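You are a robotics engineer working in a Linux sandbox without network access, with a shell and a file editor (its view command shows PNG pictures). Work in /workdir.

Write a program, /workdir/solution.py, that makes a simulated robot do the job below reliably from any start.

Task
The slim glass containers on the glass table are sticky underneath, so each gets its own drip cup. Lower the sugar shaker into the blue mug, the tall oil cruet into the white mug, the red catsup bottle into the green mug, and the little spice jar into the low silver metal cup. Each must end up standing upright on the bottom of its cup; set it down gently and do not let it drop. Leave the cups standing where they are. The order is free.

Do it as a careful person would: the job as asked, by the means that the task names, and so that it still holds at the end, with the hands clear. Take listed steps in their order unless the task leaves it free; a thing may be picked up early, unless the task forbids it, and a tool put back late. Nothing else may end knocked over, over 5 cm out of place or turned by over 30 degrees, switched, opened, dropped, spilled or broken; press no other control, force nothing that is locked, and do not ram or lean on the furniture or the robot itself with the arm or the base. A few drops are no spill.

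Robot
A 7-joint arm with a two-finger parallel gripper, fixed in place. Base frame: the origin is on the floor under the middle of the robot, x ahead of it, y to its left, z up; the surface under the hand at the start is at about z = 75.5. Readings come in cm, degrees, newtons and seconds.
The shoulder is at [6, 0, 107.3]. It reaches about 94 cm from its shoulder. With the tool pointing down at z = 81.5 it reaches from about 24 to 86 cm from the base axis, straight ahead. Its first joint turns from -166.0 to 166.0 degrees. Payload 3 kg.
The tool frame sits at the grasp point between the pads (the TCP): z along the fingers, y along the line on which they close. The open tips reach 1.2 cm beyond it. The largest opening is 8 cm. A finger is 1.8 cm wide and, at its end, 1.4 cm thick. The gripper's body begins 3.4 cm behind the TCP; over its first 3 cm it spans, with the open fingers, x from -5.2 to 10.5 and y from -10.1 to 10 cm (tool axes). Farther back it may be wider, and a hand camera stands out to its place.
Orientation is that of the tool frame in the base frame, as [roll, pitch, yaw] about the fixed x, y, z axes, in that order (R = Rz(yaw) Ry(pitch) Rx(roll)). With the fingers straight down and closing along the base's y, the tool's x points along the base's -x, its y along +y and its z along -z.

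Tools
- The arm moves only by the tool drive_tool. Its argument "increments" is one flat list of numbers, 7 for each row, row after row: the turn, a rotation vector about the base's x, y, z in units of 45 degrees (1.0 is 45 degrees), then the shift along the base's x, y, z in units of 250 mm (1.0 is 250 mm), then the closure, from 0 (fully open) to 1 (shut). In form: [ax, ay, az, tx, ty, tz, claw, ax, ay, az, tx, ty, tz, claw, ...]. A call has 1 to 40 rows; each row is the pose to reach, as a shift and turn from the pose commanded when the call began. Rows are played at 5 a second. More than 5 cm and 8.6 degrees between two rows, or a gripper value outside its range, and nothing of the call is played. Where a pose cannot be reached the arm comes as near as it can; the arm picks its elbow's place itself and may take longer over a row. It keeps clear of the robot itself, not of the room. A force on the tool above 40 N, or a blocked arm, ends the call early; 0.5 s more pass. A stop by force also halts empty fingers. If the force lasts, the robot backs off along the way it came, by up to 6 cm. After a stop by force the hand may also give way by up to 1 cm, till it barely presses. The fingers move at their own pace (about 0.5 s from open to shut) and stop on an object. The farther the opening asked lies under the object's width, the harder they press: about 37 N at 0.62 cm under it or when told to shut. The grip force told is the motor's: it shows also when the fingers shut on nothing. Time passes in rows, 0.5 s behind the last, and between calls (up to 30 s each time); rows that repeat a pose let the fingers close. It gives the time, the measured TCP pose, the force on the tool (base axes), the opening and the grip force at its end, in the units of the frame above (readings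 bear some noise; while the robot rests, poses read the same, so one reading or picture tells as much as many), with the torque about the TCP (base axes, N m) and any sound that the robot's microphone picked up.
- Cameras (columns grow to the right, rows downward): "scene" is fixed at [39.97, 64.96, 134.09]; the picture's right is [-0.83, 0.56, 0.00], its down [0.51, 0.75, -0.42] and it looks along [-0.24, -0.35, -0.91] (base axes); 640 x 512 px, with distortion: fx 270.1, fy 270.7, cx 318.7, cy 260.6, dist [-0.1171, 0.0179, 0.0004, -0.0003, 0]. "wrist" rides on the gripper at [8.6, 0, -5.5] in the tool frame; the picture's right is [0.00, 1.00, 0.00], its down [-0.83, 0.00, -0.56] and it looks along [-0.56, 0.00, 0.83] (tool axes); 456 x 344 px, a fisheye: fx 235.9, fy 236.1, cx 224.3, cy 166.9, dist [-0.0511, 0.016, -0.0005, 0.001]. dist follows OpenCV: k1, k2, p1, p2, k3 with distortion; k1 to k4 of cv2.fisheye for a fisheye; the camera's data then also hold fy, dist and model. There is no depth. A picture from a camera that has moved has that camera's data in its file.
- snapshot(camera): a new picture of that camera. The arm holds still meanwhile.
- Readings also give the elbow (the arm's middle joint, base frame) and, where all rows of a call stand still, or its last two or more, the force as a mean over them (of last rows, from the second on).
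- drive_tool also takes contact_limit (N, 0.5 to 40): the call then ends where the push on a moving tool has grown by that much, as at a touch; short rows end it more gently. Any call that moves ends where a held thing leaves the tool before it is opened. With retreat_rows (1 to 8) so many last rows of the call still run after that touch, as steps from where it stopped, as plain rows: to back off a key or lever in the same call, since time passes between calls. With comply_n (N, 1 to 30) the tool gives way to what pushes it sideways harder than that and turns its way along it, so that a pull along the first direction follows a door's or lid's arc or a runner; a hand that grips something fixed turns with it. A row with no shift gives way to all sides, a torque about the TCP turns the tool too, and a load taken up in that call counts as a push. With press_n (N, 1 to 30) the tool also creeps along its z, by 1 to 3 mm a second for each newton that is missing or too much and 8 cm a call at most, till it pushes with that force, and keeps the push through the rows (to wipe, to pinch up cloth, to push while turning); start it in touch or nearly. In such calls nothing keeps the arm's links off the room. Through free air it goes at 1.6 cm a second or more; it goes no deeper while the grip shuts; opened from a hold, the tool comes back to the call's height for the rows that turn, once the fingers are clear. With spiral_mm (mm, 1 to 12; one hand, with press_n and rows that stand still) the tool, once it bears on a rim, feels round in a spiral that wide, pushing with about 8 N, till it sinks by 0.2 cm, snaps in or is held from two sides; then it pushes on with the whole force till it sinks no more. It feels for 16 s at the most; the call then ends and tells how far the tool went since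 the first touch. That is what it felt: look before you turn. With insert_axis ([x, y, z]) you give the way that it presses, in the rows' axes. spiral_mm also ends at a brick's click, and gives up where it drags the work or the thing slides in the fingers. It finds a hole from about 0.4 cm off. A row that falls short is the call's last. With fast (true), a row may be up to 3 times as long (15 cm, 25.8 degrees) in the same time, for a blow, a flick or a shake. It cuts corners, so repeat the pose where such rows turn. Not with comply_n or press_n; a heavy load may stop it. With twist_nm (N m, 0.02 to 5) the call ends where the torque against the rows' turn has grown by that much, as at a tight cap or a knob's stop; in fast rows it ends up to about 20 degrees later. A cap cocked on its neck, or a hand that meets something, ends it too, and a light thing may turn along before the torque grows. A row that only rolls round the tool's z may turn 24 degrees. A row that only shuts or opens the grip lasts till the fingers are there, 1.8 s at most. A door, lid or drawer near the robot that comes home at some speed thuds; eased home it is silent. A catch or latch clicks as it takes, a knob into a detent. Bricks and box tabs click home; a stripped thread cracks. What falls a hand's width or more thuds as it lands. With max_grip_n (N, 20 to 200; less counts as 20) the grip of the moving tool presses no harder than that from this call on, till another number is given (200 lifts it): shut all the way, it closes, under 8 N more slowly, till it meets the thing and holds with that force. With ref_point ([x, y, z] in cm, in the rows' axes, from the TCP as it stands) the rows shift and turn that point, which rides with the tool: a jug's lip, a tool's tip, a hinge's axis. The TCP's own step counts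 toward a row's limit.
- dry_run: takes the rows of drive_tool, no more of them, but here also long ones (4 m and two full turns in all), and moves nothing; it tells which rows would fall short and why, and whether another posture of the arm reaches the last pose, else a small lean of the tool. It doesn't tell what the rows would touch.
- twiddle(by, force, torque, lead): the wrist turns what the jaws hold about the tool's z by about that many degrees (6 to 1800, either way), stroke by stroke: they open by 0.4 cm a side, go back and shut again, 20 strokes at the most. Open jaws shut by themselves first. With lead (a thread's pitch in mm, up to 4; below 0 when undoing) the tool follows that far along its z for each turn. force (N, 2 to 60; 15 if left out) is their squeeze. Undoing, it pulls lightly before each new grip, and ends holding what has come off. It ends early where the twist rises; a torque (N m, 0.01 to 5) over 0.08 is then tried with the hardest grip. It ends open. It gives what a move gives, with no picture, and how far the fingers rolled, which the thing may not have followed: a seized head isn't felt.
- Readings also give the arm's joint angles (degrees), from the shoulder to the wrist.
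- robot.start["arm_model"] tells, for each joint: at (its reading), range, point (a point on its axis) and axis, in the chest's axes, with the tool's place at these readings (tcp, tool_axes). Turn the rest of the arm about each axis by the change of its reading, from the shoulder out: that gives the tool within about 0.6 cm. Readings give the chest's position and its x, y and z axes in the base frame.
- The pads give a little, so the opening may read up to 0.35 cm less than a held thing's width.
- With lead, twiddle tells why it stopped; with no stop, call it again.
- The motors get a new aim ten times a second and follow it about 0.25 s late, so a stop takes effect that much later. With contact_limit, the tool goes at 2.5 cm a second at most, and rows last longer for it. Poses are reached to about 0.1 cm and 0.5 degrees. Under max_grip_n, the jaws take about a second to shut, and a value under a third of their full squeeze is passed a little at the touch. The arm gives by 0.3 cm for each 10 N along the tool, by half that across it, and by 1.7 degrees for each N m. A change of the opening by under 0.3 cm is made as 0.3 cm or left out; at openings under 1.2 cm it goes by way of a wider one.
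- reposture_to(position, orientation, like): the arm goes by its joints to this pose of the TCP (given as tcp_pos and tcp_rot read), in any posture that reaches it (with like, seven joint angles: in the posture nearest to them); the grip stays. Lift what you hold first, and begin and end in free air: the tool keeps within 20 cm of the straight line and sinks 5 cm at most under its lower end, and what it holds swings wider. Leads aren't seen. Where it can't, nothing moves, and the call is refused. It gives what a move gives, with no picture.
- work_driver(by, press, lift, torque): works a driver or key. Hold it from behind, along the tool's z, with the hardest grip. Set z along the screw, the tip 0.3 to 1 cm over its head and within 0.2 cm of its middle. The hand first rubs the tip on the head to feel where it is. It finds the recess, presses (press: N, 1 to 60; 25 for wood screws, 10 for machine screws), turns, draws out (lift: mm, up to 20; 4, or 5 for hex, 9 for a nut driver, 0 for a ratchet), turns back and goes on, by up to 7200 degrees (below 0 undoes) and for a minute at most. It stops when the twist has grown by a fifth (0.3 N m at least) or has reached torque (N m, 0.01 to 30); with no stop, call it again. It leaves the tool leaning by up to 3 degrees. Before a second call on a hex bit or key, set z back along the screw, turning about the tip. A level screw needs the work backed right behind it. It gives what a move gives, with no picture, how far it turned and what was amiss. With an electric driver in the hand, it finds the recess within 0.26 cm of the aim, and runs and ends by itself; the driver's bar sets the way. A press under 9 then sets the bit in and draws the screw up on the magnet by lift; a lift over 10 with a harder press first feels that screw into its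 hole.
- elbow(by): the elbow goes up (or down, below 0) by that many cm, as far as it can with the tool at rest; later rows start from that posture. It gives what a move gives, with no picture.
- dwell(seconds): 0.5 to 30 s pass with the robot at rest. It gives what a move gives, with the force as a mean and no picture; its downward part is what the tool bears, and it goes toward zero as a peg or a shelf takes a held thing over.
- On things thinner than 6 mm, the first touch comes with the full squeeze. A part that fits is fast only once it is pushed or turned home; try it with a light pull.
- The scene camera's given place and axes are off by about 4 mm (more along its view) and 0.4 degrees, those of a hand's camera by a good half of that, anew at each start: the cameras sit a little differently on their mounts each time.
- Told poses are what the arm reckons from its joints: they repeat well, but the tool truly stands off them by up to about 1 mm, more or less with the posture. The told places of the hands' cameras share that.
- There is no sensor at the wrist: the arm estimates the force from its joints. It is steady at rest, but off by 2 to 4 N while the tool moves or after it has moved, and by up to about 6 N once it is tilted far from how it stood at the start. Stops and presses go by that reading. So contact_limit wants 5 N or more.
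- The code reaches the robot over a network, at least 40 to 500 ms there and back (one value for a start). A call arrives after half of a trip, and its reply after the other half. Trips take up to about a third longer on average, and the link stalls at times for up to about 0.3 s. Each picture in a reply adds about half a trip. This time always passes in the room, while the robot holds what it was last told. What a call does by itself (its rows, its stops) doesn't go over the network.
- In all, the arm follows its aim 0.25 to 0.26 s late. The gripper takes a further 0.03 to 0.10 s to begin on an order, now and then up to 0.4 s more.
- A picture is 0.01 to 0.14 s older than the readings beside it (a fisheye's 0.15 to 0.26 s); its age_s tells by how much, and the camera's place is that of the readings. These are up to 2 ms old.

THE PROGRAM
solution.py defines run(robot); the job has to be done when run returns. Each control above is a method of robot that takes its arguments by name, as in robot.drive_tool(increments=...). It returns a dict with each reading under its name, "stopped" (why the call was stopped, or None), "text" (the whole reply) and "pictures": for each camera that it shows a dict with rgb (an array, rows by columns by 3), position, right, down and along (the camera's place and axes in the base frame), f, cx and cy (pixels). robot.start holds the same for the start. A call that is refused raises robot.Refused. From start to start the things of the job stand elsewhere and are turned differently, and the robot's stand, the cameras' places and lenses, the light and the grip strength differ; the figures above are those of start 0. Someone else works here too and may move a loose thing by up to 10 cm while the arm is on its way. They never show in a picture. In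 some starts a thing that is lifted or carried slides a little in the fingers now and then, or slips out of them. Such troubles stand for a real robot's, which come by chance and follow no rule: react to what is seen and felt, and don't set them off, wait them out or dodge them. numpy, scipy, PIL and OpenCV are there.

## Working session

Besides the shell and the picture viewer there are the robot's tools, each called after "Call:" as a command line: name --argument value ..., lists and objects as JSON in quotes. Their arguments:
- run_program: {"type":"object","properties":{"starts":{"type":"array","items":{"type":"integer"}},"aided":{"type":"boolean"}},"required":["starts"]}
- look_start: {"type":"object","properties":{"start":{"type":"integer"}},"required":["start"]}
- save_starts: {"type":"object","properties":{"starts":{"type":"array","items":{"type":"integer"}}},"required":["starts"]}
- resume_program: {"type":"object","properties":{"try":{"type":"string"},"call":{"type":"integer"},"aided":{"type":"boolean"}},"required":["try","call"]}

Start 0 reads:
t: 0.0
tcp_pos: [34.62, 43.95, 105.31]
tcp_rot: [-179.9, -0.1, 179.8]
ft_force: [0.0, 0.0, 0.0]
torque: [0.0, 0.0, 0.0]
opening: 7.99
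finger_force: 0.0
joint angles: [56.7, -2.8, 0.2, 124.6, 0.1, 58.3, 57.0]
elbow: [9.6, 5.6, 139.3]
chest position: [-0.02, 0.0, 107.3]
chest axes: [[1.0, 0.0, 0.0], [0.0, 1.0, 0.0], [0.0, 0.0, 1.0]]
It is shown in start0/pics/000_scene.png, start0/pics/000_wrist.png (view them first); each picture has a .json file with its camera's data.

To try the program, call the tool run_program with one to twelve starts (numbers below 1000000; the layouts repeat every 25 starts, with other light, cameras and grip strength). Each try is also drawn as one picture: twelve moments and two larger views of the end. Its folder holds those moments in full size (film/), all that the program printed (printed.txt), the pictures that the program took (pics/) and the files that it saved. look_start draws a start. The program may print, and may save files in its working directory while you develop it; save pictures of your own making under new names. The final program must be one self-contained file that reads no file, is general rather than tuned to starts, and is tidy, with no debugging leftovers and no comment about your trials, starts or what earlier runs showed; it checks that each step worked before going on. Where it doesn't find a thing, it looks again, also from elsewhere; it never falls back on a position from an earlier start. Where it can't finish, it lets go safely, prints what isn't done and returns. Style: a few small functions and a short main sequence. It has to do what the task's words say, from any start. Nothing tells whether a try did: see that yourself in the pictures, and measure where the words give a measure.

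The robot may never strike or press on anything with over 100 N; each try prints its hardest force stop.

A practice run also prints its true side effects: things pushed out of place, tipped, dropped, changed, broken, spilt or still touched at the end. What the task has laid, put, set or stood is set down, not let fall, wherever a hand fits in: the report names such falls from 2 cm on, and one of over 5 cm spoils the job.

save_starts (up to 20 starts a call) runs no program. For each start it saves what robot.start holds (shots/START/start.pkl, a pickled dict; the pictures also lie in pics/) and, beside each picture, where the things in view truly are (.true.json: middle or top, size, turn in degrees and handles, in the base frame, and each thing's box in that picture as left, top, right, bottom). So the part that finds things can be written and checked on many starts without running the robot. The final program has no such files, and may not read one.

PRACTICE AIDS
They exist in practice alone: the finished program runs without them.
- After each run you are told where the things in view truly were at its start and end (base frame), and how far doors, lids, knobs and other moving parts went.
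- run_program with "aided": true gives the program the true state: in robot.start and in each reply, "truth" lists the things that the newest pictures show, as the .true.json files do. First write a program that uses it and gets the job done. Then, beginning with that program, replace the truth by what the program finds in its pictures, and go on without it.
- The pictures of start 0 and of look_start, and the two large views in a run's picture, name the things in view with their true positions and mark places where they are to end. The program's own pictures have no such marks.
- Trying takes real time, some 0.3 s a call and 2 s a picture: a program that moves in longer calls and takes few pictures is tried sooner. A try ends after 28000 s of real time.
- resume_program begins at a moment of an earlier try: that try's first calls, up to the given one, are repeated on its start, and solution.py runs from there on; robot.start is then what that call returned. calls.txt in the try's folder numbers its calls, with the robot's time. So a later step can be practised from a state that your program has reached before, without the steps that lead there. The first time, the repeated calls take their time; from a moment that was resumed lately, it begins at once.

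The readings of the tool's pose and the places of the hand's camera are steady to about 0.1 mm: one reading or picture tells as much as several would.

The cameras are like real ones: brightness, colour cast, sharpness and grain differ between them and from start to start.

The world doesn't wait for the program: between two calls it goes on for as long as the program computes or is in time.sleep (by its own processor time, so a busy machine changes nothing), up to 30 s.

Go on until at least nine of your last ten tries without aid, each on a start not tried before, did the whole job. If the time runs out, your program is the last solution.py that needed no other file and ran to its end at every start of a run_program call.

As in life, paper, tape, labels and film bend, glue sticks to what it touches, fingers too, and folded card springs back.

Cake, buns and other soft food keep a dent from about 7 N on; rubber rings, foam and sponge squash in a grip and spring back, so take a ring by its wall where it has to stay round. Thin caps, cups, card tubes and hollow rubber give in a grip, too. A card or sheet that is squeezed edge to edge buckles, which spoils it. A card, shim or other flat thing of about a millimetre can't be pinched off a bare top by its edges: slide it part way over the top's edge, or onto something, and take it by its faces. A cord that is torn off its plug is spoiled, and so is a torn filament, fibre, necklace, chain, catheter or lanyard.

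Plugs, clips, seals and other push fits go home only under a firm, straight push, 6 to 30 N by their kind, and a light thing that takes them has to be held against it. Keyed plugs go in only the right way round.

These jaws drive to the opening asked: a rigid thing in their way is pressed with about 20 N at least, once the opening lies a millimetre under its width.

```bash
cd /workdir; ls -laR . | head -50; cat start0/pics/*.json; nproc; free -g; python3 -c "import cv2, scipy, numpy, sys; print(cv2.__version__, scipy.__version__, numpy.__version__, sys.version)"; pip list 2>/dev/null
```

```text
.:
total 16
drwxr-xr-x  4 agent agent 4096 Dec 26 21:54 .
drwxr-xr-x 22 root  root  4096 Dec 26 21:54 ..
drwxr-xr-x  2 agent agent 4096 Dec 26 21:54 pics
drwxr-xr-x  3 agent agent 4096 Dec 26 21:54 start0

./pics:
total 8
drwxr-xr-x 2 agent agent 4096 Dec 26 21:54 .
drwxr-xr-x 4 agent agent 4096 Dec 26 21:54 ..

./start0:
total 12
drwxr-xr-x 3 agent agent 4096 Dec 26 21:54 .
drwxr-xr-x 4 agent agent 4096 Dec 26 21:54 ..
drwxr-xr-x 2 agent agent 4096 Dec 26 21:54 pics

./start0/pics:
total 676
drwxr-xr-x 2 agent agent   4096 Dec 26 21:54 .
drwxr-xr-x 3 agent agent   4096 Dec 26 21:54 ..
-rw-r--r-- 1 agent agent    275 Jan  1  1970 000_scene.json
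-rw-r--r-- 1 agent agent 454853 Jan  1  1970 000_scene.png
-rw-r--r-- 1 agent agent    270 Jan  1  1970 000_wrist.json
-rw-r--r-- 1 agent agent 216294 Jan  1  1970 000_wrist.png
{"position": [39.97, 64.96, 134.09], "right": [-0.8254, 0.5645, 0.0], "down": [0.5121, 0.7489, -0.4206], "along": [-0.2374, -0.3472, -0.9073], "f": 270.1, "cx": 318.7, "cy": 260.6, "fy": 270.7, "dist": [-0.1171, 0.0179, 0.0004, -0.0003, 0], "model": "radial", "age_s": 0.026}{"position": [26.09, 44.01, 110.82], "right": [0.0019, 1.0, -0.0008], "down": [0.8289, -0.0012, 0.5594], "along": [0.5594, -0.0017, -0.8289], "f": 235.9, "cx": 224.3, "cy": 166.9, "fy": 236.1, "dist": [-0.0511, 0.016, -0.0005, 0.001], "model": "fisheye", "age_s": 0.231}2
               total        used        free      shared  buff/cache   available
Mem:               3           0           3           0           0           3
Swap:              0           0           0
4.12.0 1.16.1 2.3.5 3.13.15 (main, Aug  5 2026, 12:25:43) [GCC 15.3.0]
```

View /workdir/start0/pics/000_scene.png

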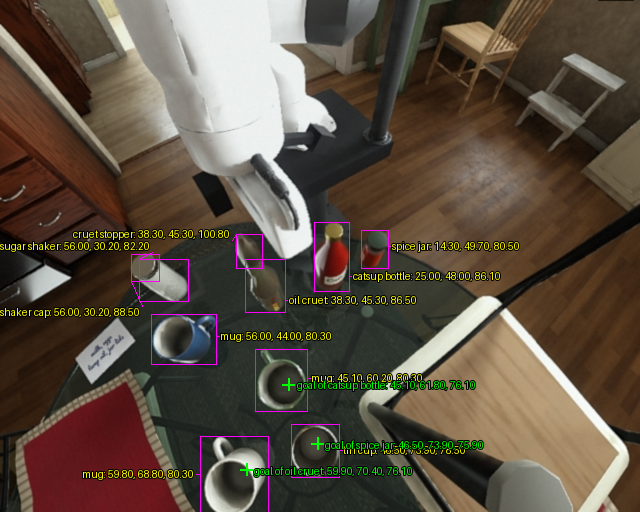

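View /workdir/start0/pics/000_wrist.png

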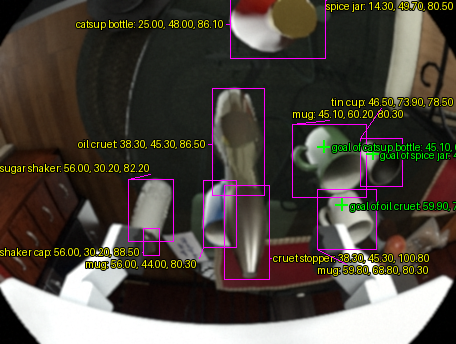

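Call:
save_starts --starts '[0,1,2,3,4,5,6,7,8,9,10,11,12,13,14]'

```text
shots/0: start.pkl, pics/000_scene.true.json, pics/000_wrist.true.json
shots/1: start.pkl, pics/000_scene.true.json, pics/000_wrist.true.json
shots/2: start.pkl, pics/000_scene.true.json, pics/000_wrist.true.json
shots/3: start.pkl, pics/000_scene.true.json, pics/000_wrist.true.json
shots/4: start.pkl, pics/000_scene.true.json, pics/000_wrist.true.json
shots/5: start.pkl, pics/000_scene.true.json, pics/000_wrist.true.json
shots/6: start.pkl, pics/000_scene.true.json, pics/000_wrist.true.json
shots/7: start.pkl, pics/000_scene.true.json, pics/000_wrist.true.json
shots/8: start.pkl, pics/000_scene.true.json, pics/000_wrist.true.json
shots/9: start.pkl, pics/000_scene.true.json, pics/000_wrist.true.json
shots/10: start.pkl, pics/000_scene.true.json, pics/000_wrist.true.json
shots/11: start.pkl, pics/000_scene.true.json, pics/000_wrist.true.json
shots/12: start.pkl, pics/000_scene.true.json, pics/000_wrist.true.json
shots/13: start.pkl, pics/000_scene.true.json, pics/000_wrist.true.json
shots/14: start.pkl, pics/000_scene.true.json, pics/000_wrist.true.json
```

Call:
look_start --start 1

```text
t: 0.0
tcp_pos: [49.67, -1.18, 107.53]
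tcp_rot: [180.0, 0.0, 180.0]
ft_force: [0.0, 0.0, 0.0]
torque: [0.0, 0.0, 0.0]
opening: 8.01
finger_force: 0.0
joint angles: [-1.1, -19.3, -0.3, 138.6, -0.1, 60.7, -1.4]
elbow: [3.4, 0.0, 139.91]
chest position: [0.0, 0.01, 107.3]
chest axes: [[1.0, 0.0, 0.0], [0.0, 1.0, 0.0], [0.0, 0.0, 1.0]]
pictures: runs/002_start1/pics/000_scene.png, runs/002_start1/pics/000_wrist.png
```

Call:
save_starts --starts '[15,16,17,18,19,20,21,22,23,24]'

```text
shots/15: start.pkl, pics/000_scene.true.json, pics/000_wrist.true.json
shots/16: start.pkl, pics/000_scene.true.json, pics/000_wrist.true.json
shots/17: start.pkl, pics/000_scene.true.json, pics/000_wrist.true.json
shots/18: start.pkl, pics/000_scene.true.json, pics/000_wrist.true.json
shots/19: start.pkl, pics/000_scene.true.json, pics/000_wrist.true.json
shots/20: start.pkl, pics/000_scene.true.json, pics/000_wrist.true.json
shots/21: start.pkl, pics/000_scene.true.json, pics/000_wrist.true.json
shots/22: start.pkl, pics/000_scene.true.json, pics/000_wrist.true.json
shots/23: start.pkl, pics/000_scene.true.json, pics/000_wrist.true.json
shots/24: start.pkl, pics/000_scene.true.json, pics/000_wrist.true.json
```

```bash
cd /workdir; cat shots/0/pics/000_scene.true.json; echo; python3 -c "
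import pickle
d=pickle.load(open('shots/0/start.pkl','rb'))
for k,v in d.items():
    if k=='pictures':
        for c,p in v.items(): print(c,{a:(b if a!='rgb' else b.shape) for a,b in p.items()})
    else: print(k,v)
"
```

```text
{"time_s": 0.0, "things": [{"name": "sugar shaker", "centre": [56.0, 30.2, 82.2], "size": [5.8, 5.8, 13.5], "yaw": 116.0, "tilt": 0, "foot_top_z": [75.5, 89.0], "box": [139, 259, 188, 301]}, {"name": "spice jar", "centre": [14.3, 49.7, 80.5], "size": [4.5, 4.3, 10.0], "yaw": 22.0, "tilt": 0, "foot_top_z": [75.5, 85.5], "box": [361, 230, 388, 268]}, {"name": "grounds cup", "top": [46.5, 73.9, 75.9], "size": [4.4, 4.4], "yaw": 72.0}, {"name": "oil cruet", "centre": [38.3, 45.3, 86.5], "size": [5.6, 5.3, 22.0], "yaw": -105.0, "tilt": 0, "foot_top_z": [75.5, 97.5], "box": [245, 259, 285, 312]}, {"name": "mug", "top": [59.9, 70.4, 76.1], "size": [5.1, 5.1], "yaw": -93.0}, {"name": "catsup bottle", "centre": [25.0, 48.0, 86.1], "size": [6.6, 6.6, 21.2], "yaw": -180.0, "tilt": 0, "foot_top_z": [75.5, 96.7], "box": [314, 222, 349, 291]}, {"name": "mug", "top": [45.1, 61.8, 76.1], "size": [5.1, 5.1], "yaw": -91.0}, {"name": "cruet stopper", "centre": [38.3, 45.3, 100.8], "size": [3.0, 3.0, 6.5], "yaw": -105.0, "tilt": 0, "foot_top_z": [97.5, 104.0], "box": [236, 234, 262, 268]}, {"name": "shaker cap", "centre": [56.0, 30.2, 88.5], "size": [5.0, 4.9, 1.6], "yaw": 116.0, "tilt": 0, "foot_top_z": [87.7, 89.3], "box": [131, 254, 159, 281]}, {"name": "mug", "centre": [45.1, 60.2, 80.3], "size": [11.3, 7.8, 9.5], "yaw": -91.0, "tilt": 0, "foot_top_z": [75.5, 85.0], "box": [255, 349, 307, 411]}, {"name": "mug", "centre": [56.0, 44.0, 80.3], "size": [11.3, 7.8, 9.5], "yaw": -175.0, "tilt": 0, "foot_top_z": [75.5, 85.0], "box": [151, 314, 216, 364]}, {"name":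 "tin cup", "centre": [46.5, 73.9, 78.5], "size": [8.0, 7.6, 6.0], "yaw": 72.0, "tilt": 0, "foot_top_z": [75.5, 81.5], "box": [291, 424, 339, 477]}, {"name": "mug", "centre": [59.8, 68.8, 80.3], "size": [11.3, 7.8, 9.5], "yaw": -93.0, "tilt": 0, "foot_top_z": [75.5, 85.0], "box": [200, 436, 268, 518]}]}
stopped None
text t: 0.0
tcp_pos: [34.62, 43.95, 105.31]
tcp_rot: [-179.9, -0.1, 179.8]
ft_force: [0.0, 0.0, 0.0]
torque: [0.0, 0.0, 0.0]
opening: 7.99
finger_force: 0.0
joint angles: [56.7, -2.8, 0.2, 124.6, 0.1, 58.3, 57.0]
elbow: [9.6, 5.6, 139.3]
chest position: [-0.02, 0.0, 107.3]
chest axes: [[1.0, 0.0, 0.0], [0.0, 1.0, 0.0], [0.0, 0.0, 1.0]]
t 0.0
tcp_pos [34.62, 43.95, 105.31]
tcp_rot [-179.9, -0.1, 179.8]
ft_force [0.0, 0.0, 0.0]
torque [0.0, 0.0, 0.0]
opening 7.99
finger_force 0.0
joint angles [56.7, -2.8, 0.2, 124.6, 0.1, 58.3, 57.0]
elbow [9.6, 5.6, 139.3]
chest position [-0.02, 0.0, 107.3]
chest axes [[1.0, 0.0, 0.0], [0.0, 1.0, 0.0], [0.0, 0.0, 1.0]]
scene {'position': array([ 39.97,  64.96, 134.09]), 'right': array([-0.8254,  0.5645,  0.    ]), 'down': array([ 0.5121,  0.7489, -0.4206]), 'along': array([-0.2374, -0.3472, -0.9073]), 'f': 270.1, 'cx': 318.7, 'cy': 260.6, 'fy': 270.7, 'dist': array([-0.1171,  0.0179,  0.0004, -0.0003,  0.    ]), 'model': 'radial', 'age_s': 0.026, 'rgb': (512, 640, 3)}
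wrist {'position': array([ 26.09,  44.01, 110.82]), 'right': array([ 1.9e-03,  1.0e+00, -8.0e-04]), 'down': array([ 0.8289, -0.0012,  0.5594]), 'along': array([ 0.5594, -0.0017, -0.8289]), 'f': 235.9, 'cx': 224.3, 'cy': 166.9, 'fy': 236.1, 'dist': array([-0.0511,  0.016 , -0.0005,  0.001 ]), 'model': 'fisheye', 'age_s': 0.231, 'rgb': (344, 456, 3)}
arm_model {'at': [56.75, -2.8, 0.18, 124.62, 0.1, 58.3, 57.05], 'range': [[-164.0, 164.0], [-99.0, 99.0], [-164.0, 164.0], [6.0, 174.0], [-164.0, 164.0], [-33.0, 179.0], [-209.0, 119.0]], 'point': [[6.0, 0.0, 0.0], [6.0, 0.0, 0.0], [5.15, -1.29, 31.56], [9.65, 5.61, 31.97], [29.83, 36.6, 18.73], [29.83, 36.6, 18.73], [34.62, 43.96, 8.01]], 'axis': [[0.0, 0.0, 1.0], [-0.8362, 0.5484, 0.0], [-0.0268, -0.0409, 0.9988], [-0.8379, 0.5458, -0.0001], [0.4638, 0.712, -0.5272], [-0.8374, 0.5465, 0.0013], [-0.0022, -0.001, -1.0]], 'slides': [False, False, False, False, False, False, False], 'tcp': [34.6, 43.95, -1.99], 'tool_axes': [[-1.0, 0.0031, 0.0022], [0.0031, 1.0, -0.001], [-0.0022, -0.001, -1.0]]}
```

View /workdir/runs/002_start1/pics/000_scene.png

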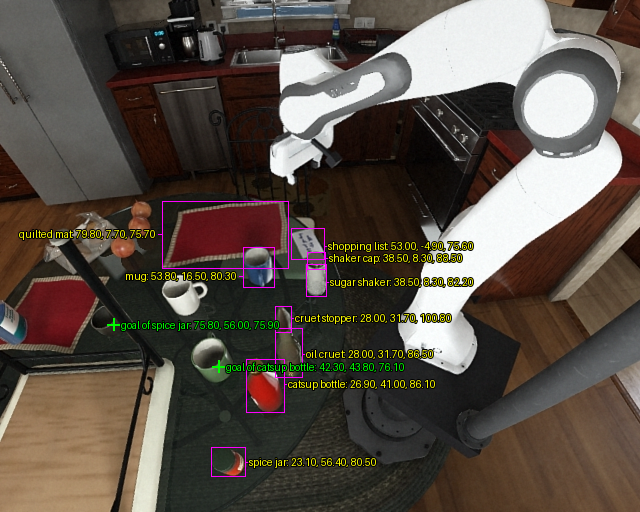

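```bash
cd /workdir; mkdir -p dev; cat > dev/survey.py <<'E'
import pickle, json, numpy as np, cv2
ims=[];ws=[]
for s in range(25):
    d=pickle.load(open(f'shots/{s}/start.pkl','rb'))
    p=d['pictures']['scene']; w=d['pictures']['wrist']
    print(s,'tcp',d['tcp_pos'],d['tcp_rot'],'q',d['joint angles'],'chest',d['chest position'],'sh',d['arm_model']['point'][0])
    print('   cam',p['position'],p['along'],p['f'],p['rgb'].shape,p['model'],'| wrist',w['f'],w['rgb'].shape,w['model'], np.round(w['position']-d['tcp_pos'],2), w['along'])
    seen={}
    for c in ('scene','wrist'):
        for t in json.load(open(f'shots/{s}/pics/000_{c}.true.json'))['things']:
            k=(t['name'],tuple(t.get('centre',t.get('top'))))
            seen[k]=t
    for k,t in sorted(seen.items()):
        if t['name'] in('shaker cap','cruet stopper'): continue
        print('      ',t['name'],'C' if 'centre' in t else 'T',k[1],t['size'],t['yaw'])
    a=p['rgb'].copy(); cv2.putText(a,str(s),(5,25),0,0.9,(255,255,0),2); ims.append(cv2.resize(a,(640,512)))
    a=w['rgb'].copy(); cv2.putText(a,str(s),(5,25),0,0.9,(255,255,0),2); ws.append(cv2.resize(a,(456,344)))
for i in range(0,25,6):
    l=(ims[i:i+6]+[ims[0]*0]*6)[:6]
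    cv2.imwrite(f'dev/sc{i//6}.png',np.vstack([np.hstack(l[:3]),np.hstack(l[3:])])[...,::-1])
for i in range(0,25,12):
    l=(ws[i:i+12]+[ws[0]*0]*12)[:12]
    cv2.imwrite(f'dev/wr{i//12}.png',np.vstack([np.hstack(l[j:j+4]) for j in (0,4,8)])[...,::-1])
E
python3 dev/survey.py
```

```text
0 tcp [34.62, 43.95, 105.31] [-179.9, -0.1, 179.8] q [56.7, -2.8, 0.2, 124.6, 0.1, 58.3, 57.0] chest [-0.02, 0.0, 107.3] sh [6.0, 0.0, 0.0]
   cam [ 39.97  64.96 134.09] [-0.2374 -0.3472 -0.9073] 270.1 (512, 640, 3) radial | wrist 235.9 (344, 456, 3) fisheye [-8.53  0.06  5.51] [ 0.5594 -0.0017 -0.8289]
       catsup bottle C (25.0, 48.0, 86.1) [6.6, 6.6, 21.2] -180.0
       grounds cup T (46.5, 73.9, 75.9) [4.4, 4.4] 72.0
       mug C (45.1, 60.2, 80.3) [11.3, 7.8, 9.5] -91.0
       mug T (45.1, 61.8, 76.1) [5.1, 5.1] -91.0
       mug C (56.0, 44.0, 80.3) [11.3, 7.8, 9.5] -175.0
       mug C (59.8, 68.8, 80.3) [11.3, 7.8, 9.5] -93.0
       mug T (59.9, 70.4, 76.1) [5.1, 5.1] -93.0
       oil cruet C (38.3, 45.3, 86.5) [5.6, 5.3, 22.0] -105.0
       spice jar C (14.3, 49.7, 80.5) [4.5, 4.3, 10.0] 22.0
       sugar shaker C (56.0, 30.2, 82.2) [5.8, 5.8, 13.5] 116.0
       tin cup C (46.5, 73.9, 78.5) [8.0, 7.6, 6.0] 72.0
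1 tcp [49.67, -1.18, 107.53] [180.0, 0.0, 180.0] q [-1.1, -19.3, -0.3, 138.6, -0.1, 60.7, -1.4] chest [0.0, 0.01, 107.3] sh [6.0, 0.0, 0.0]
   cam [  5.12  49.84 149.97] [ 0.4034 -0.51   -0.7597] 300.6 (512, 640, 3) radial | wrist 235.9 (344, 456, 3) fisheye [-8.59 -0.01  5.5 ] [ 0.5623 -0.     -0.8268]
       catsup bottle C (26.9, 41.0, 86.1) [6.6, 6.6, 21.2] 135.0
       grounds cup T (75.8, 56.0, 75.9) [4.4, 4.4] -156.0
       mug T (42.3, 43.8, 76.1) [5.1, 5.1] -38.0
       mug C (53.8, 16.5, 80.3) [11.3, 7.8, 9.5] 142.0
       oil cruet C (28.0, 31.7, 86.5) [5.6, 5.3, 22.0] 135.0Traceback (most recent call last):
  File "/workdir/dev/survey.py", line 15, in <module>
    print('      ',t['name'],'C' if 'centre' in t else 'T',k[1],t['size'],t['yaw'])
                                                                ~^^^^^^^^
KeyError: 'size'
```

```bash
cd /workdir; sed -i "s/t\['size'\],t\['yaw'\])/t.get('size'),t.get('yaw'))/" dev/survey.py; python3 dev/survey.py | grep -v "^       " ; cat shots/1/pics/000_scene.true.json
```

```text
0 tcp [34.62, 43.95, 105.31] [-179.9, -0.1, 179.8] q [56.7, -2.8, 0.2, 124.6, 0.1, 58.3, 57.0] chest [-0.02, 0.0, 107.3] sh [6.0, 0.0, 0.0]
   cam [ 39.97  64.96 134.09] [-0.2374 -0.3472 -0.9073] 270.1 (512, 640, 3) radial | wrist 235.9 (344, 456, 3) fisheye [-8.53  0.06  5.51] [ 0.5594 -0.0017 -0.8289]
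1 tcp [49.67, -1.18, 107.53] [180.0, 0.0, 180.0] q [-1.1, -19.3, -0.3, 138.6, -0.1, 60.7, -1.4] chest [0.0, 0.01, 107.3] sh [6.0, 0.0, 0.0]
   cam [  5.12  49.84 149.97] [ 0.4034 -0.51   -0.7597] 300.6 (512, 640, 3) radial | wrist 235.9 (344, 456, 3) fisheye [-8.59 -0.01  5.5 ] [ 0.5623 -0.     -0.8268]
2 tcp [44.07, -20.22, 100.58] [-180.0, -0.1, 179.8] q [9.1, -18.6, -36.7, 145.2, -14.2, 50.9, -16.9] chest [0.02, 0.01, 107.29] sh [6.0, 0.0, 0.0]
   cam [ 39.98  49.94 150.09] [-0.1188 -0.4451 -0.8876] 302.2 (512, 640, 3) radial | wrist 235.9 (344, 456, 3) fisheye [-8.59  0.    5.5 ] [ 5.616e-01  1.000e-04 -8.274e-01]
3 tcp [36.19, 27.59, 107.26] [-180.0, 0.0, -180.0] q [48.0, -24.3, -5.2, 143.4, -2.5, 60.9, 44.5] chest [-0.0, -0.0, 107.3] sh [6.0, 0.0, 0.0]
   cam [ 22.05  64.95 134.09] [ 0.3884 -0.3482 -0.8532] 290.0 (512, 640, 3) radial | wrist 235.9 (344, 456, 3) fisheye [-8.54  0.05  5.48] [ 0.5618 -0.0017 -0.8272]
4 tcp [19.27, 44.3, 99.84] [-180.0, 0.0, -180.0] q [72.9, -9.0, 0.5, 140.5, 0.1, 48.5, 73.2] chest [0.0, -0.0, 107.31] sh [6.0, 0.0, 0.0]
   cam [ 39.99  64.96 134.09] [-0.0812 -0.337  -0.938 ] 373.8 (512, 640, 3) radial | wrist 235.9 (344, 456, 3) fisheye [-8.57  0.05  5.5 ] [ 0.5615  0.0014 -0.8275]
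5 tcp [25.95, 41.22, 107.17] [-180.0, 0.0, 179.9] q [63.6, -15.3, 0.6, 135.4, 0.2, 59.9, 64.1] chest [0.02, 0.0, 107.32] sh [6.0, 0.0, 0.0]
   cam [ 39.97  64.95 134.09] [-0.2493 -0.4037 -0.8803] 277.6 (512, 640, 3) radial | wrist 235.9 (344, 456, 3) fisheye [-8.59  0.04  5.49] [ 5.615e-01 -2.000e-04 -8.274e-01]
6 tcp [38.79, 31.97, 109.46] [180.0, 0.0, -180.0] q [42.7, -16.5, 1.4, 133.0, 0.5, 63.5, 43.9] chest [-0.01, 0.01, 107.31] sh [6.0, 0.0, 0.0]
   cam [  5.06  65.   150.1 ] [ 0.4698 -0.065  -0.8804] 364.1 (512, 640, 3) radial | wrist 235.9 (344, 456, 3) fisheye [-8.59  0.01  5.51] [ 5.617e-01  1.000e-04 -8.273e-01]
7 tcp [45.97, 28.38, 104.32] [180.0, 0.0, 180.0] q [35.3, -8.0, 0.1, 132.1, 0.0, 55.9, 35.3] chest [0.0, 0.0, 107.31] sh [6.0, 0.0, 0.0]
   cam [ 40.01  64.95 150.09] [ 0.0375 -0.4717 -0.881 ] 373.3 (512, 640, 3) radial | wrist 235.9 (344, 456, 3) fisheye [-8.58  0.04  5.48] [ 5.622e-01  8.000e-04 -8.270e-01]
8 tcp [49.47, 2.99, 104.32] [180.0, 0.1, 179.9] q [3.4, -17.4, 0.5, 141.8, 0.2, 55.5, 3.8] chest [-0.01, -0.0, 107.3] sh [6.0, 0.0, 0.0]
   cam [ 22.05  64.94 150.1 ] [ 0.3418 -0.444  -0.8282] 382.0 (512, 640, 3) radial | wrist 235.9 (344, 456, 3) fisheye [-8.61  0.03  5.47] [ 0.5632  0.0009 -0.8263]
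9 tcp [15.71, 35.59, 107.68] [180.0, 0.3, -180.0] q [73.8, -32.3, 1.0, 149.3, 0.3, 62.9, 74.5] chest [-0.0, 0.01, 107.33] sh [6.0, 0.0, 0.0]
   cam [ 39.97  64.97 150.09] [-0.2401 -0.2637 -0.9342] 336.8 (512, 640, 3) radial | wrist 235.9 (344, 456, 3) fisheye [-8.63  0.01  5.44] [ 0.5663  0.0021 -0.8242]
10 tcp [-13.36, 46.62, 108.44] [-179.9, 0.0, -180.0] q [82.4, -9.0, 29.0, 125.5, 4.9, 62.5, 108.8] chest [0.0, -0.02, 107.31] sh [6.0, 0.0, 0.0]
   cam [  4.99  64.98 150.08] [-0.0788 -0.2045 -0.9757] 394.7 (512, 640, 3) radial | wrist 235.9 (344, 456, 3) fisheye [-8.57 -0.02  5.48] [ 5.631e-01  7.000e-04 -8.264e-01]
11 tcp [34.71, 39.18, 108.98] [-180.0, 0.0, 180.0] q [52.4, -11.4, 1.3, 128.6, 0.3, 62.8, 53.5] chest [-0.0, 0.01, 107.3] sh [6.0, 0.0, 0.0]
   cam [ 22.01 -49.89 150.13] [ 0.0884  0.8627 -0.498 ] 394.6 (512, 640, 3) radial | wrist 235.9 (344, 456, 3) fisheye [-8.57 -0.03  5.45] [ 5.627e-01  2.000e-04 -8.267e-01]
12 tcp [15.17, 39.22, 100.73] [180.0, 0.0, 180.0] q [75.3, -20.3, 1.5, 150.3, 0.7, 50.0, 76.2] chest [-0.0, -0.0, 107.29] sh [6.0, 0.0, 0.0]
   cam [ 40.03 -64.91 134.12] [ 0.2722  0.7051 -0.6548] 330.9 (512, 640, 3) radial | wrist 235.9 (344, 456, 3) fisheye [-8.53 -0.01  5.48] [ 0.5643 -0.0009 -0.8256]
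13 tcp [4.81, 48.36, 108.23] [-180.0, 0.0, 180.0] q [58.8, -13.3, 30.9, 129.6, 7.7, 62.1, 85.4] chest [0.01, -0.0, 107.31] sh [6.0, 0.0, 0.0]
   cam [ 39.96  64.97 150.09] [-0.3659 -0.2326 -0.9011] 352.1 (512, 640, 3) radial | wrist 235.9 (344, 456, 3) fisheye [-8.58  0.07  5.48] [ 5.621e-01 -7.000e-04 -8.270e-01]
14 tcp [29.97, 45.26, 105.67] [-179.9, 0.0, -179.8] q [60.3, -5.0, 1.8, 126.6, 0.1, 58.5, 61.8] chest [0.01, 0.01, 107.31] sh [6.0, 0.0, 0.0]
   cam [ 39.95 -64.93 150.11] [-0.3779  0.577  -0.7241] 321.7 (512, 640, 3) radial | wrist 235.9 (344, 456, 3) fisheye [-8.56  0.03  5.52] [ 5.612e-01 -3.000e-04 -8.277e-01]
15 tcp [19.22, 36.5, 102.62] [180.0, 0.0, 179.9] q [68.7, -24.9, 1.4, 151.2, 0.8, 53.7, 69.5] chest [0.01, -0.01, 107.31] sh [6.0, 0.0, 0.0]
   cam [ 40.02  64.98 150.08] [ 0.1834 -0.1928 -0.964 ] 330.1 (512, 640, 3) radial | wrist 235.9 (344, 456, 3) fisheye [-8.56  0.05  5.48] [ 5.611e-01 -3.000e-04 -8.278e-01]
16 tcp [35.52, 21.68, 110.4] [180.0, 0.0, 179.9] q [48.5, -34.6, -10.6, 146.3, -6.5, 67.9, 42.2] chest [0.01, 0.0, 107.3] sh [6.0, 0.0, 0.0]
   cam [ 22.    49.96 150.08] [ 0.0235 -0.3356 -0.9417] 326.1 (512, 640, 3) radial | wrist 235.9 (344, 456, 3) fisheye [-8.63  0.02  5.47] [ 0.5616 -0.001  -0.8274]
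17 tcp [40.99, 19.02, 102.51] [179.9, 0.1, 179.9] q [28.4, -22.9, 0.1, 149.7, 0.1, 53.1, 28.6] chest [-0.01, -0.0, 107.31] sh [6.0, 0.0, 0.0]
   cam [  5.07  65.   150.09] [ 0.5611 -0.0403 -0.8268] 329.7 (512, 640, 3) radial | wrist 235.9 (344, 456, 3) fisheye [-8.52 -0.04  5.46] [ 0.5643 -0.0009 -0.8256]
18 tcp [41.37, 37.72, 99.8] [-180.0, 0.0, -180.0] q [46.7, -0.1, 0.1, 130.2, 0.0, 50.0, 46.9] chest [0.0, 0.01, 107.29] sh [6.0, 0.0, 0.0]
   cam [  5.05  50.   150.09] [ 0.3716  0.0418 -0.9274] 387.4 (512, 640, 3) radial | wrist 235.9 (344, 456, 3) fisheye [-8.57 -0.04  5.5 ] [ 5.612e-01 -2.000e-04 -8.276e-01]
19 tcp [38.37, 29.7, 100.27] [-180.0, 0.0, -180.0] q [41.5, -13.3, 1.0, 144.3, 0.3, 49.0, 42.3] chest [-0.01, -0.01, 107.31] sh [6.0, 0.0, 0.0]
   cam [  5.04  64.94 134.1 ] [ 0.31   -0.5007 -0.8082] 314.0 (512, 640, 3) radial | wrist 235.9 (344, 456, 3) fisheye [-8.58  0.01  5.5 ] [ 0.5634 -0.0014 -0.8262]
20 tcp [24.77, 46.12, 101.24] [-180.0, 0.0, -180.0] q [66.2, -4.3, 1.7, 132.9, 0.2, 51.5, 67.7] chest [-0.0, -0.0, 107.29] sh [6.0, 0.0, 0.0]
   cam [ 40.02 -49.89 134.13] [ 0.2025  0.8268 -0.5248] 387.0 (512, 640, 3) radial | wrist 235.9 (344, 456, 3) fisheye [-8.57  0.08  5.49] [ 5.619e-01 -8.000e-04 -8.272e-01]
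21 tcp [45.55, 30.68, 100.26] [179.9, 0.1, -180.0] q [37.2, -3.2, 0.6, 133.1, 0.1, 49.9, 37.7] chest [0.0, -0.01, 107.3] sh [6.0, 0.0, 0.0]
   cam [ 22.07  64.99 134.1 ] [ 0.5959 -0.0626 -0.8006] 303.2 (512, 640, 3) radial | wrist 235.9 (344, 456, 3) fisheye [-8.6   0.    5.52] [ 5.634e-01  7.000e-04 -8.262e-01]
22 tcp [18.39, 46.67, 105.17] [179.9, 0.0, 179.9] q [74.6, -9.8, 0.5, 132.8, 0.1, 56.9, 75.2] chest [-0.0, 0.01, 107.3] sh [6.0, 0.0, 0.0]
   cam [ 39.99  64.95 134.09] [-0.0609 -0.4112 -0.9095] 316.1 (512, 640, 3) radial | wrist 235.9 (344, 456, 3) fisheye [-8.61  0.06  5.46] [ 5.627e-01  1.000e-04 -8.267e-01]
23 tcp [29.44, 43.84, 105.13] [180.0, 0.0, -180.0] q [61.6, -7.3, 0.2, 130.2, 0.1, 57.1, 61.8] chest [-0.0, -0.01, 107.3] sh [6.0, 0.0, 0.0]
   cam [ 40.    64.95 134.08] [ 0.0223 -0.4037 -0.9146] 350.8 (512, 640, 3) radial | wrist 235.9 (344, 456, 3) fisheye [-8.54  0.    5.47] [ 0.563   0.0011 -0.8264]
24 tcp [-7.54, 38.29, 106.84] [-180.0, 0.0, -180.0] q [92.4, -25.5, 16.0, 144.2, 7.8, 60.7, 103.0] chest [0.0, -0.01, 107.31] sh [6.0, 0.0, 0.0]
   cam [  5.02  64.95 150.08] [ 0.1832 -0.3403 -0.9223] 315.9 (512, 640, 3) radial | wrist 235.9 (344, 456, 3) fisheye [-8.55 -0.03  5.48] [ 5.614e-01  8.000e-04 -8.276e-01]
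{"time_s": 0.0, "things": [{"name": "sugar shaker", "centre": [38.5, 8.3, 82.2], "size": [5.8, 5.8, 13.5], "yaw": 43.0, "tilt": 0, "foot_top_z": [75.5, 89.0], "box": [306, 264, 326, 296]}, {"name": "spice jar", "centre": [23.1, 56.4, 80.5], "size": [4.5, 4.3, 10.0], "yaw": -21.0, "tilt": 0, "foot_top_z": [75.5, 85.5], "box": [211, 447, 245, 476]}, {"name": "grounds cup", "top": [75.8, 56.0, 75.9], "size": [4.4, 4.4], "yaw": -156.0}, {"name": "oil cruet", "centre": [28.0, 31.7, 86.5], "size": [5.6, 5.3, 22.0], "yaw": 135.0, "tilt": 0, "foot_top_z": [75.5, 97.5], "box": [275, 328, 302, 377]}, {"name": "catsup bottle", "centre": [26.9, 41.0, 86.1], "size": [6.6, 6.6, 21.2], "yaw": 135.0, "tilt": 0, "foot_top_z": [75.5, 96.7], "box": [246, 359, 284, 412]}, {"name": "mug", "top": [42.3, 43.8, 76.1], "size": [5.1, 5.1], "yaw": -38.0}, {"name": "shaker cap", "centre": [38.5, 8.3, 88.5], "size": [5.0, 4.9, 1.6], "yaw": 43.0, "tilt": 0, "foot_top_z": [87.7, 89.3], "box": [307, 252, 325, 269]}, {"name": "shopping list", "centre": [53.0, -4.9, 75.6], "corners": [[45.6, -5.1, 75.5], [56.6, -11.4, 75.5], [60.4, -4.8, 75.5], [49.4, 1.5, 75.5]], "top_z": 75.6, "own_corners": [[60.4, -4.8, 75.5], [49.4, 1.5, 75.5], [45.6, -5.1, 75.5], [56.6, -11.4, 75.5]], "lies_open": 1.0, "box": [291, 228, 324, 259]}, {"name": "mug", "centre": [53.8, 16.5, 80.3], "size": [11.3, 7.8, 9.5], "yaw": 142.0, "tilt": 0, "foot_top_z": [75.5, 85.0], "box": [243, 247, 274, 287]}, {"name": "cruet stopper", "centre": [28.0, 31.7, 100.8], "size": [3.0, 3.0, 6.5], "yaw": 135.0, "tilt": 0, "foot_top_z": [97.5, 104.0], "box": [275, 306, 291, 332]}, {"name": "quilted mat", "centre": [79.8, 7.7, 75.7], "corners": [[55.3, 2.8, 75.7], [75.5, -17.3, 75.0], [104.2, 13.6, 75.7], [83.9, 33.8, 75.8]], "top_z": 75.9, "own_corners":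 [[83.9, 33.8, 75.8], [55.3, 2.8, 75.7], [75.5, -17.3, 75.0], [104.2, 13.6, 75.7]], "lies_open": 1.0, "box": [162, 201, 288, 268]}]}
```

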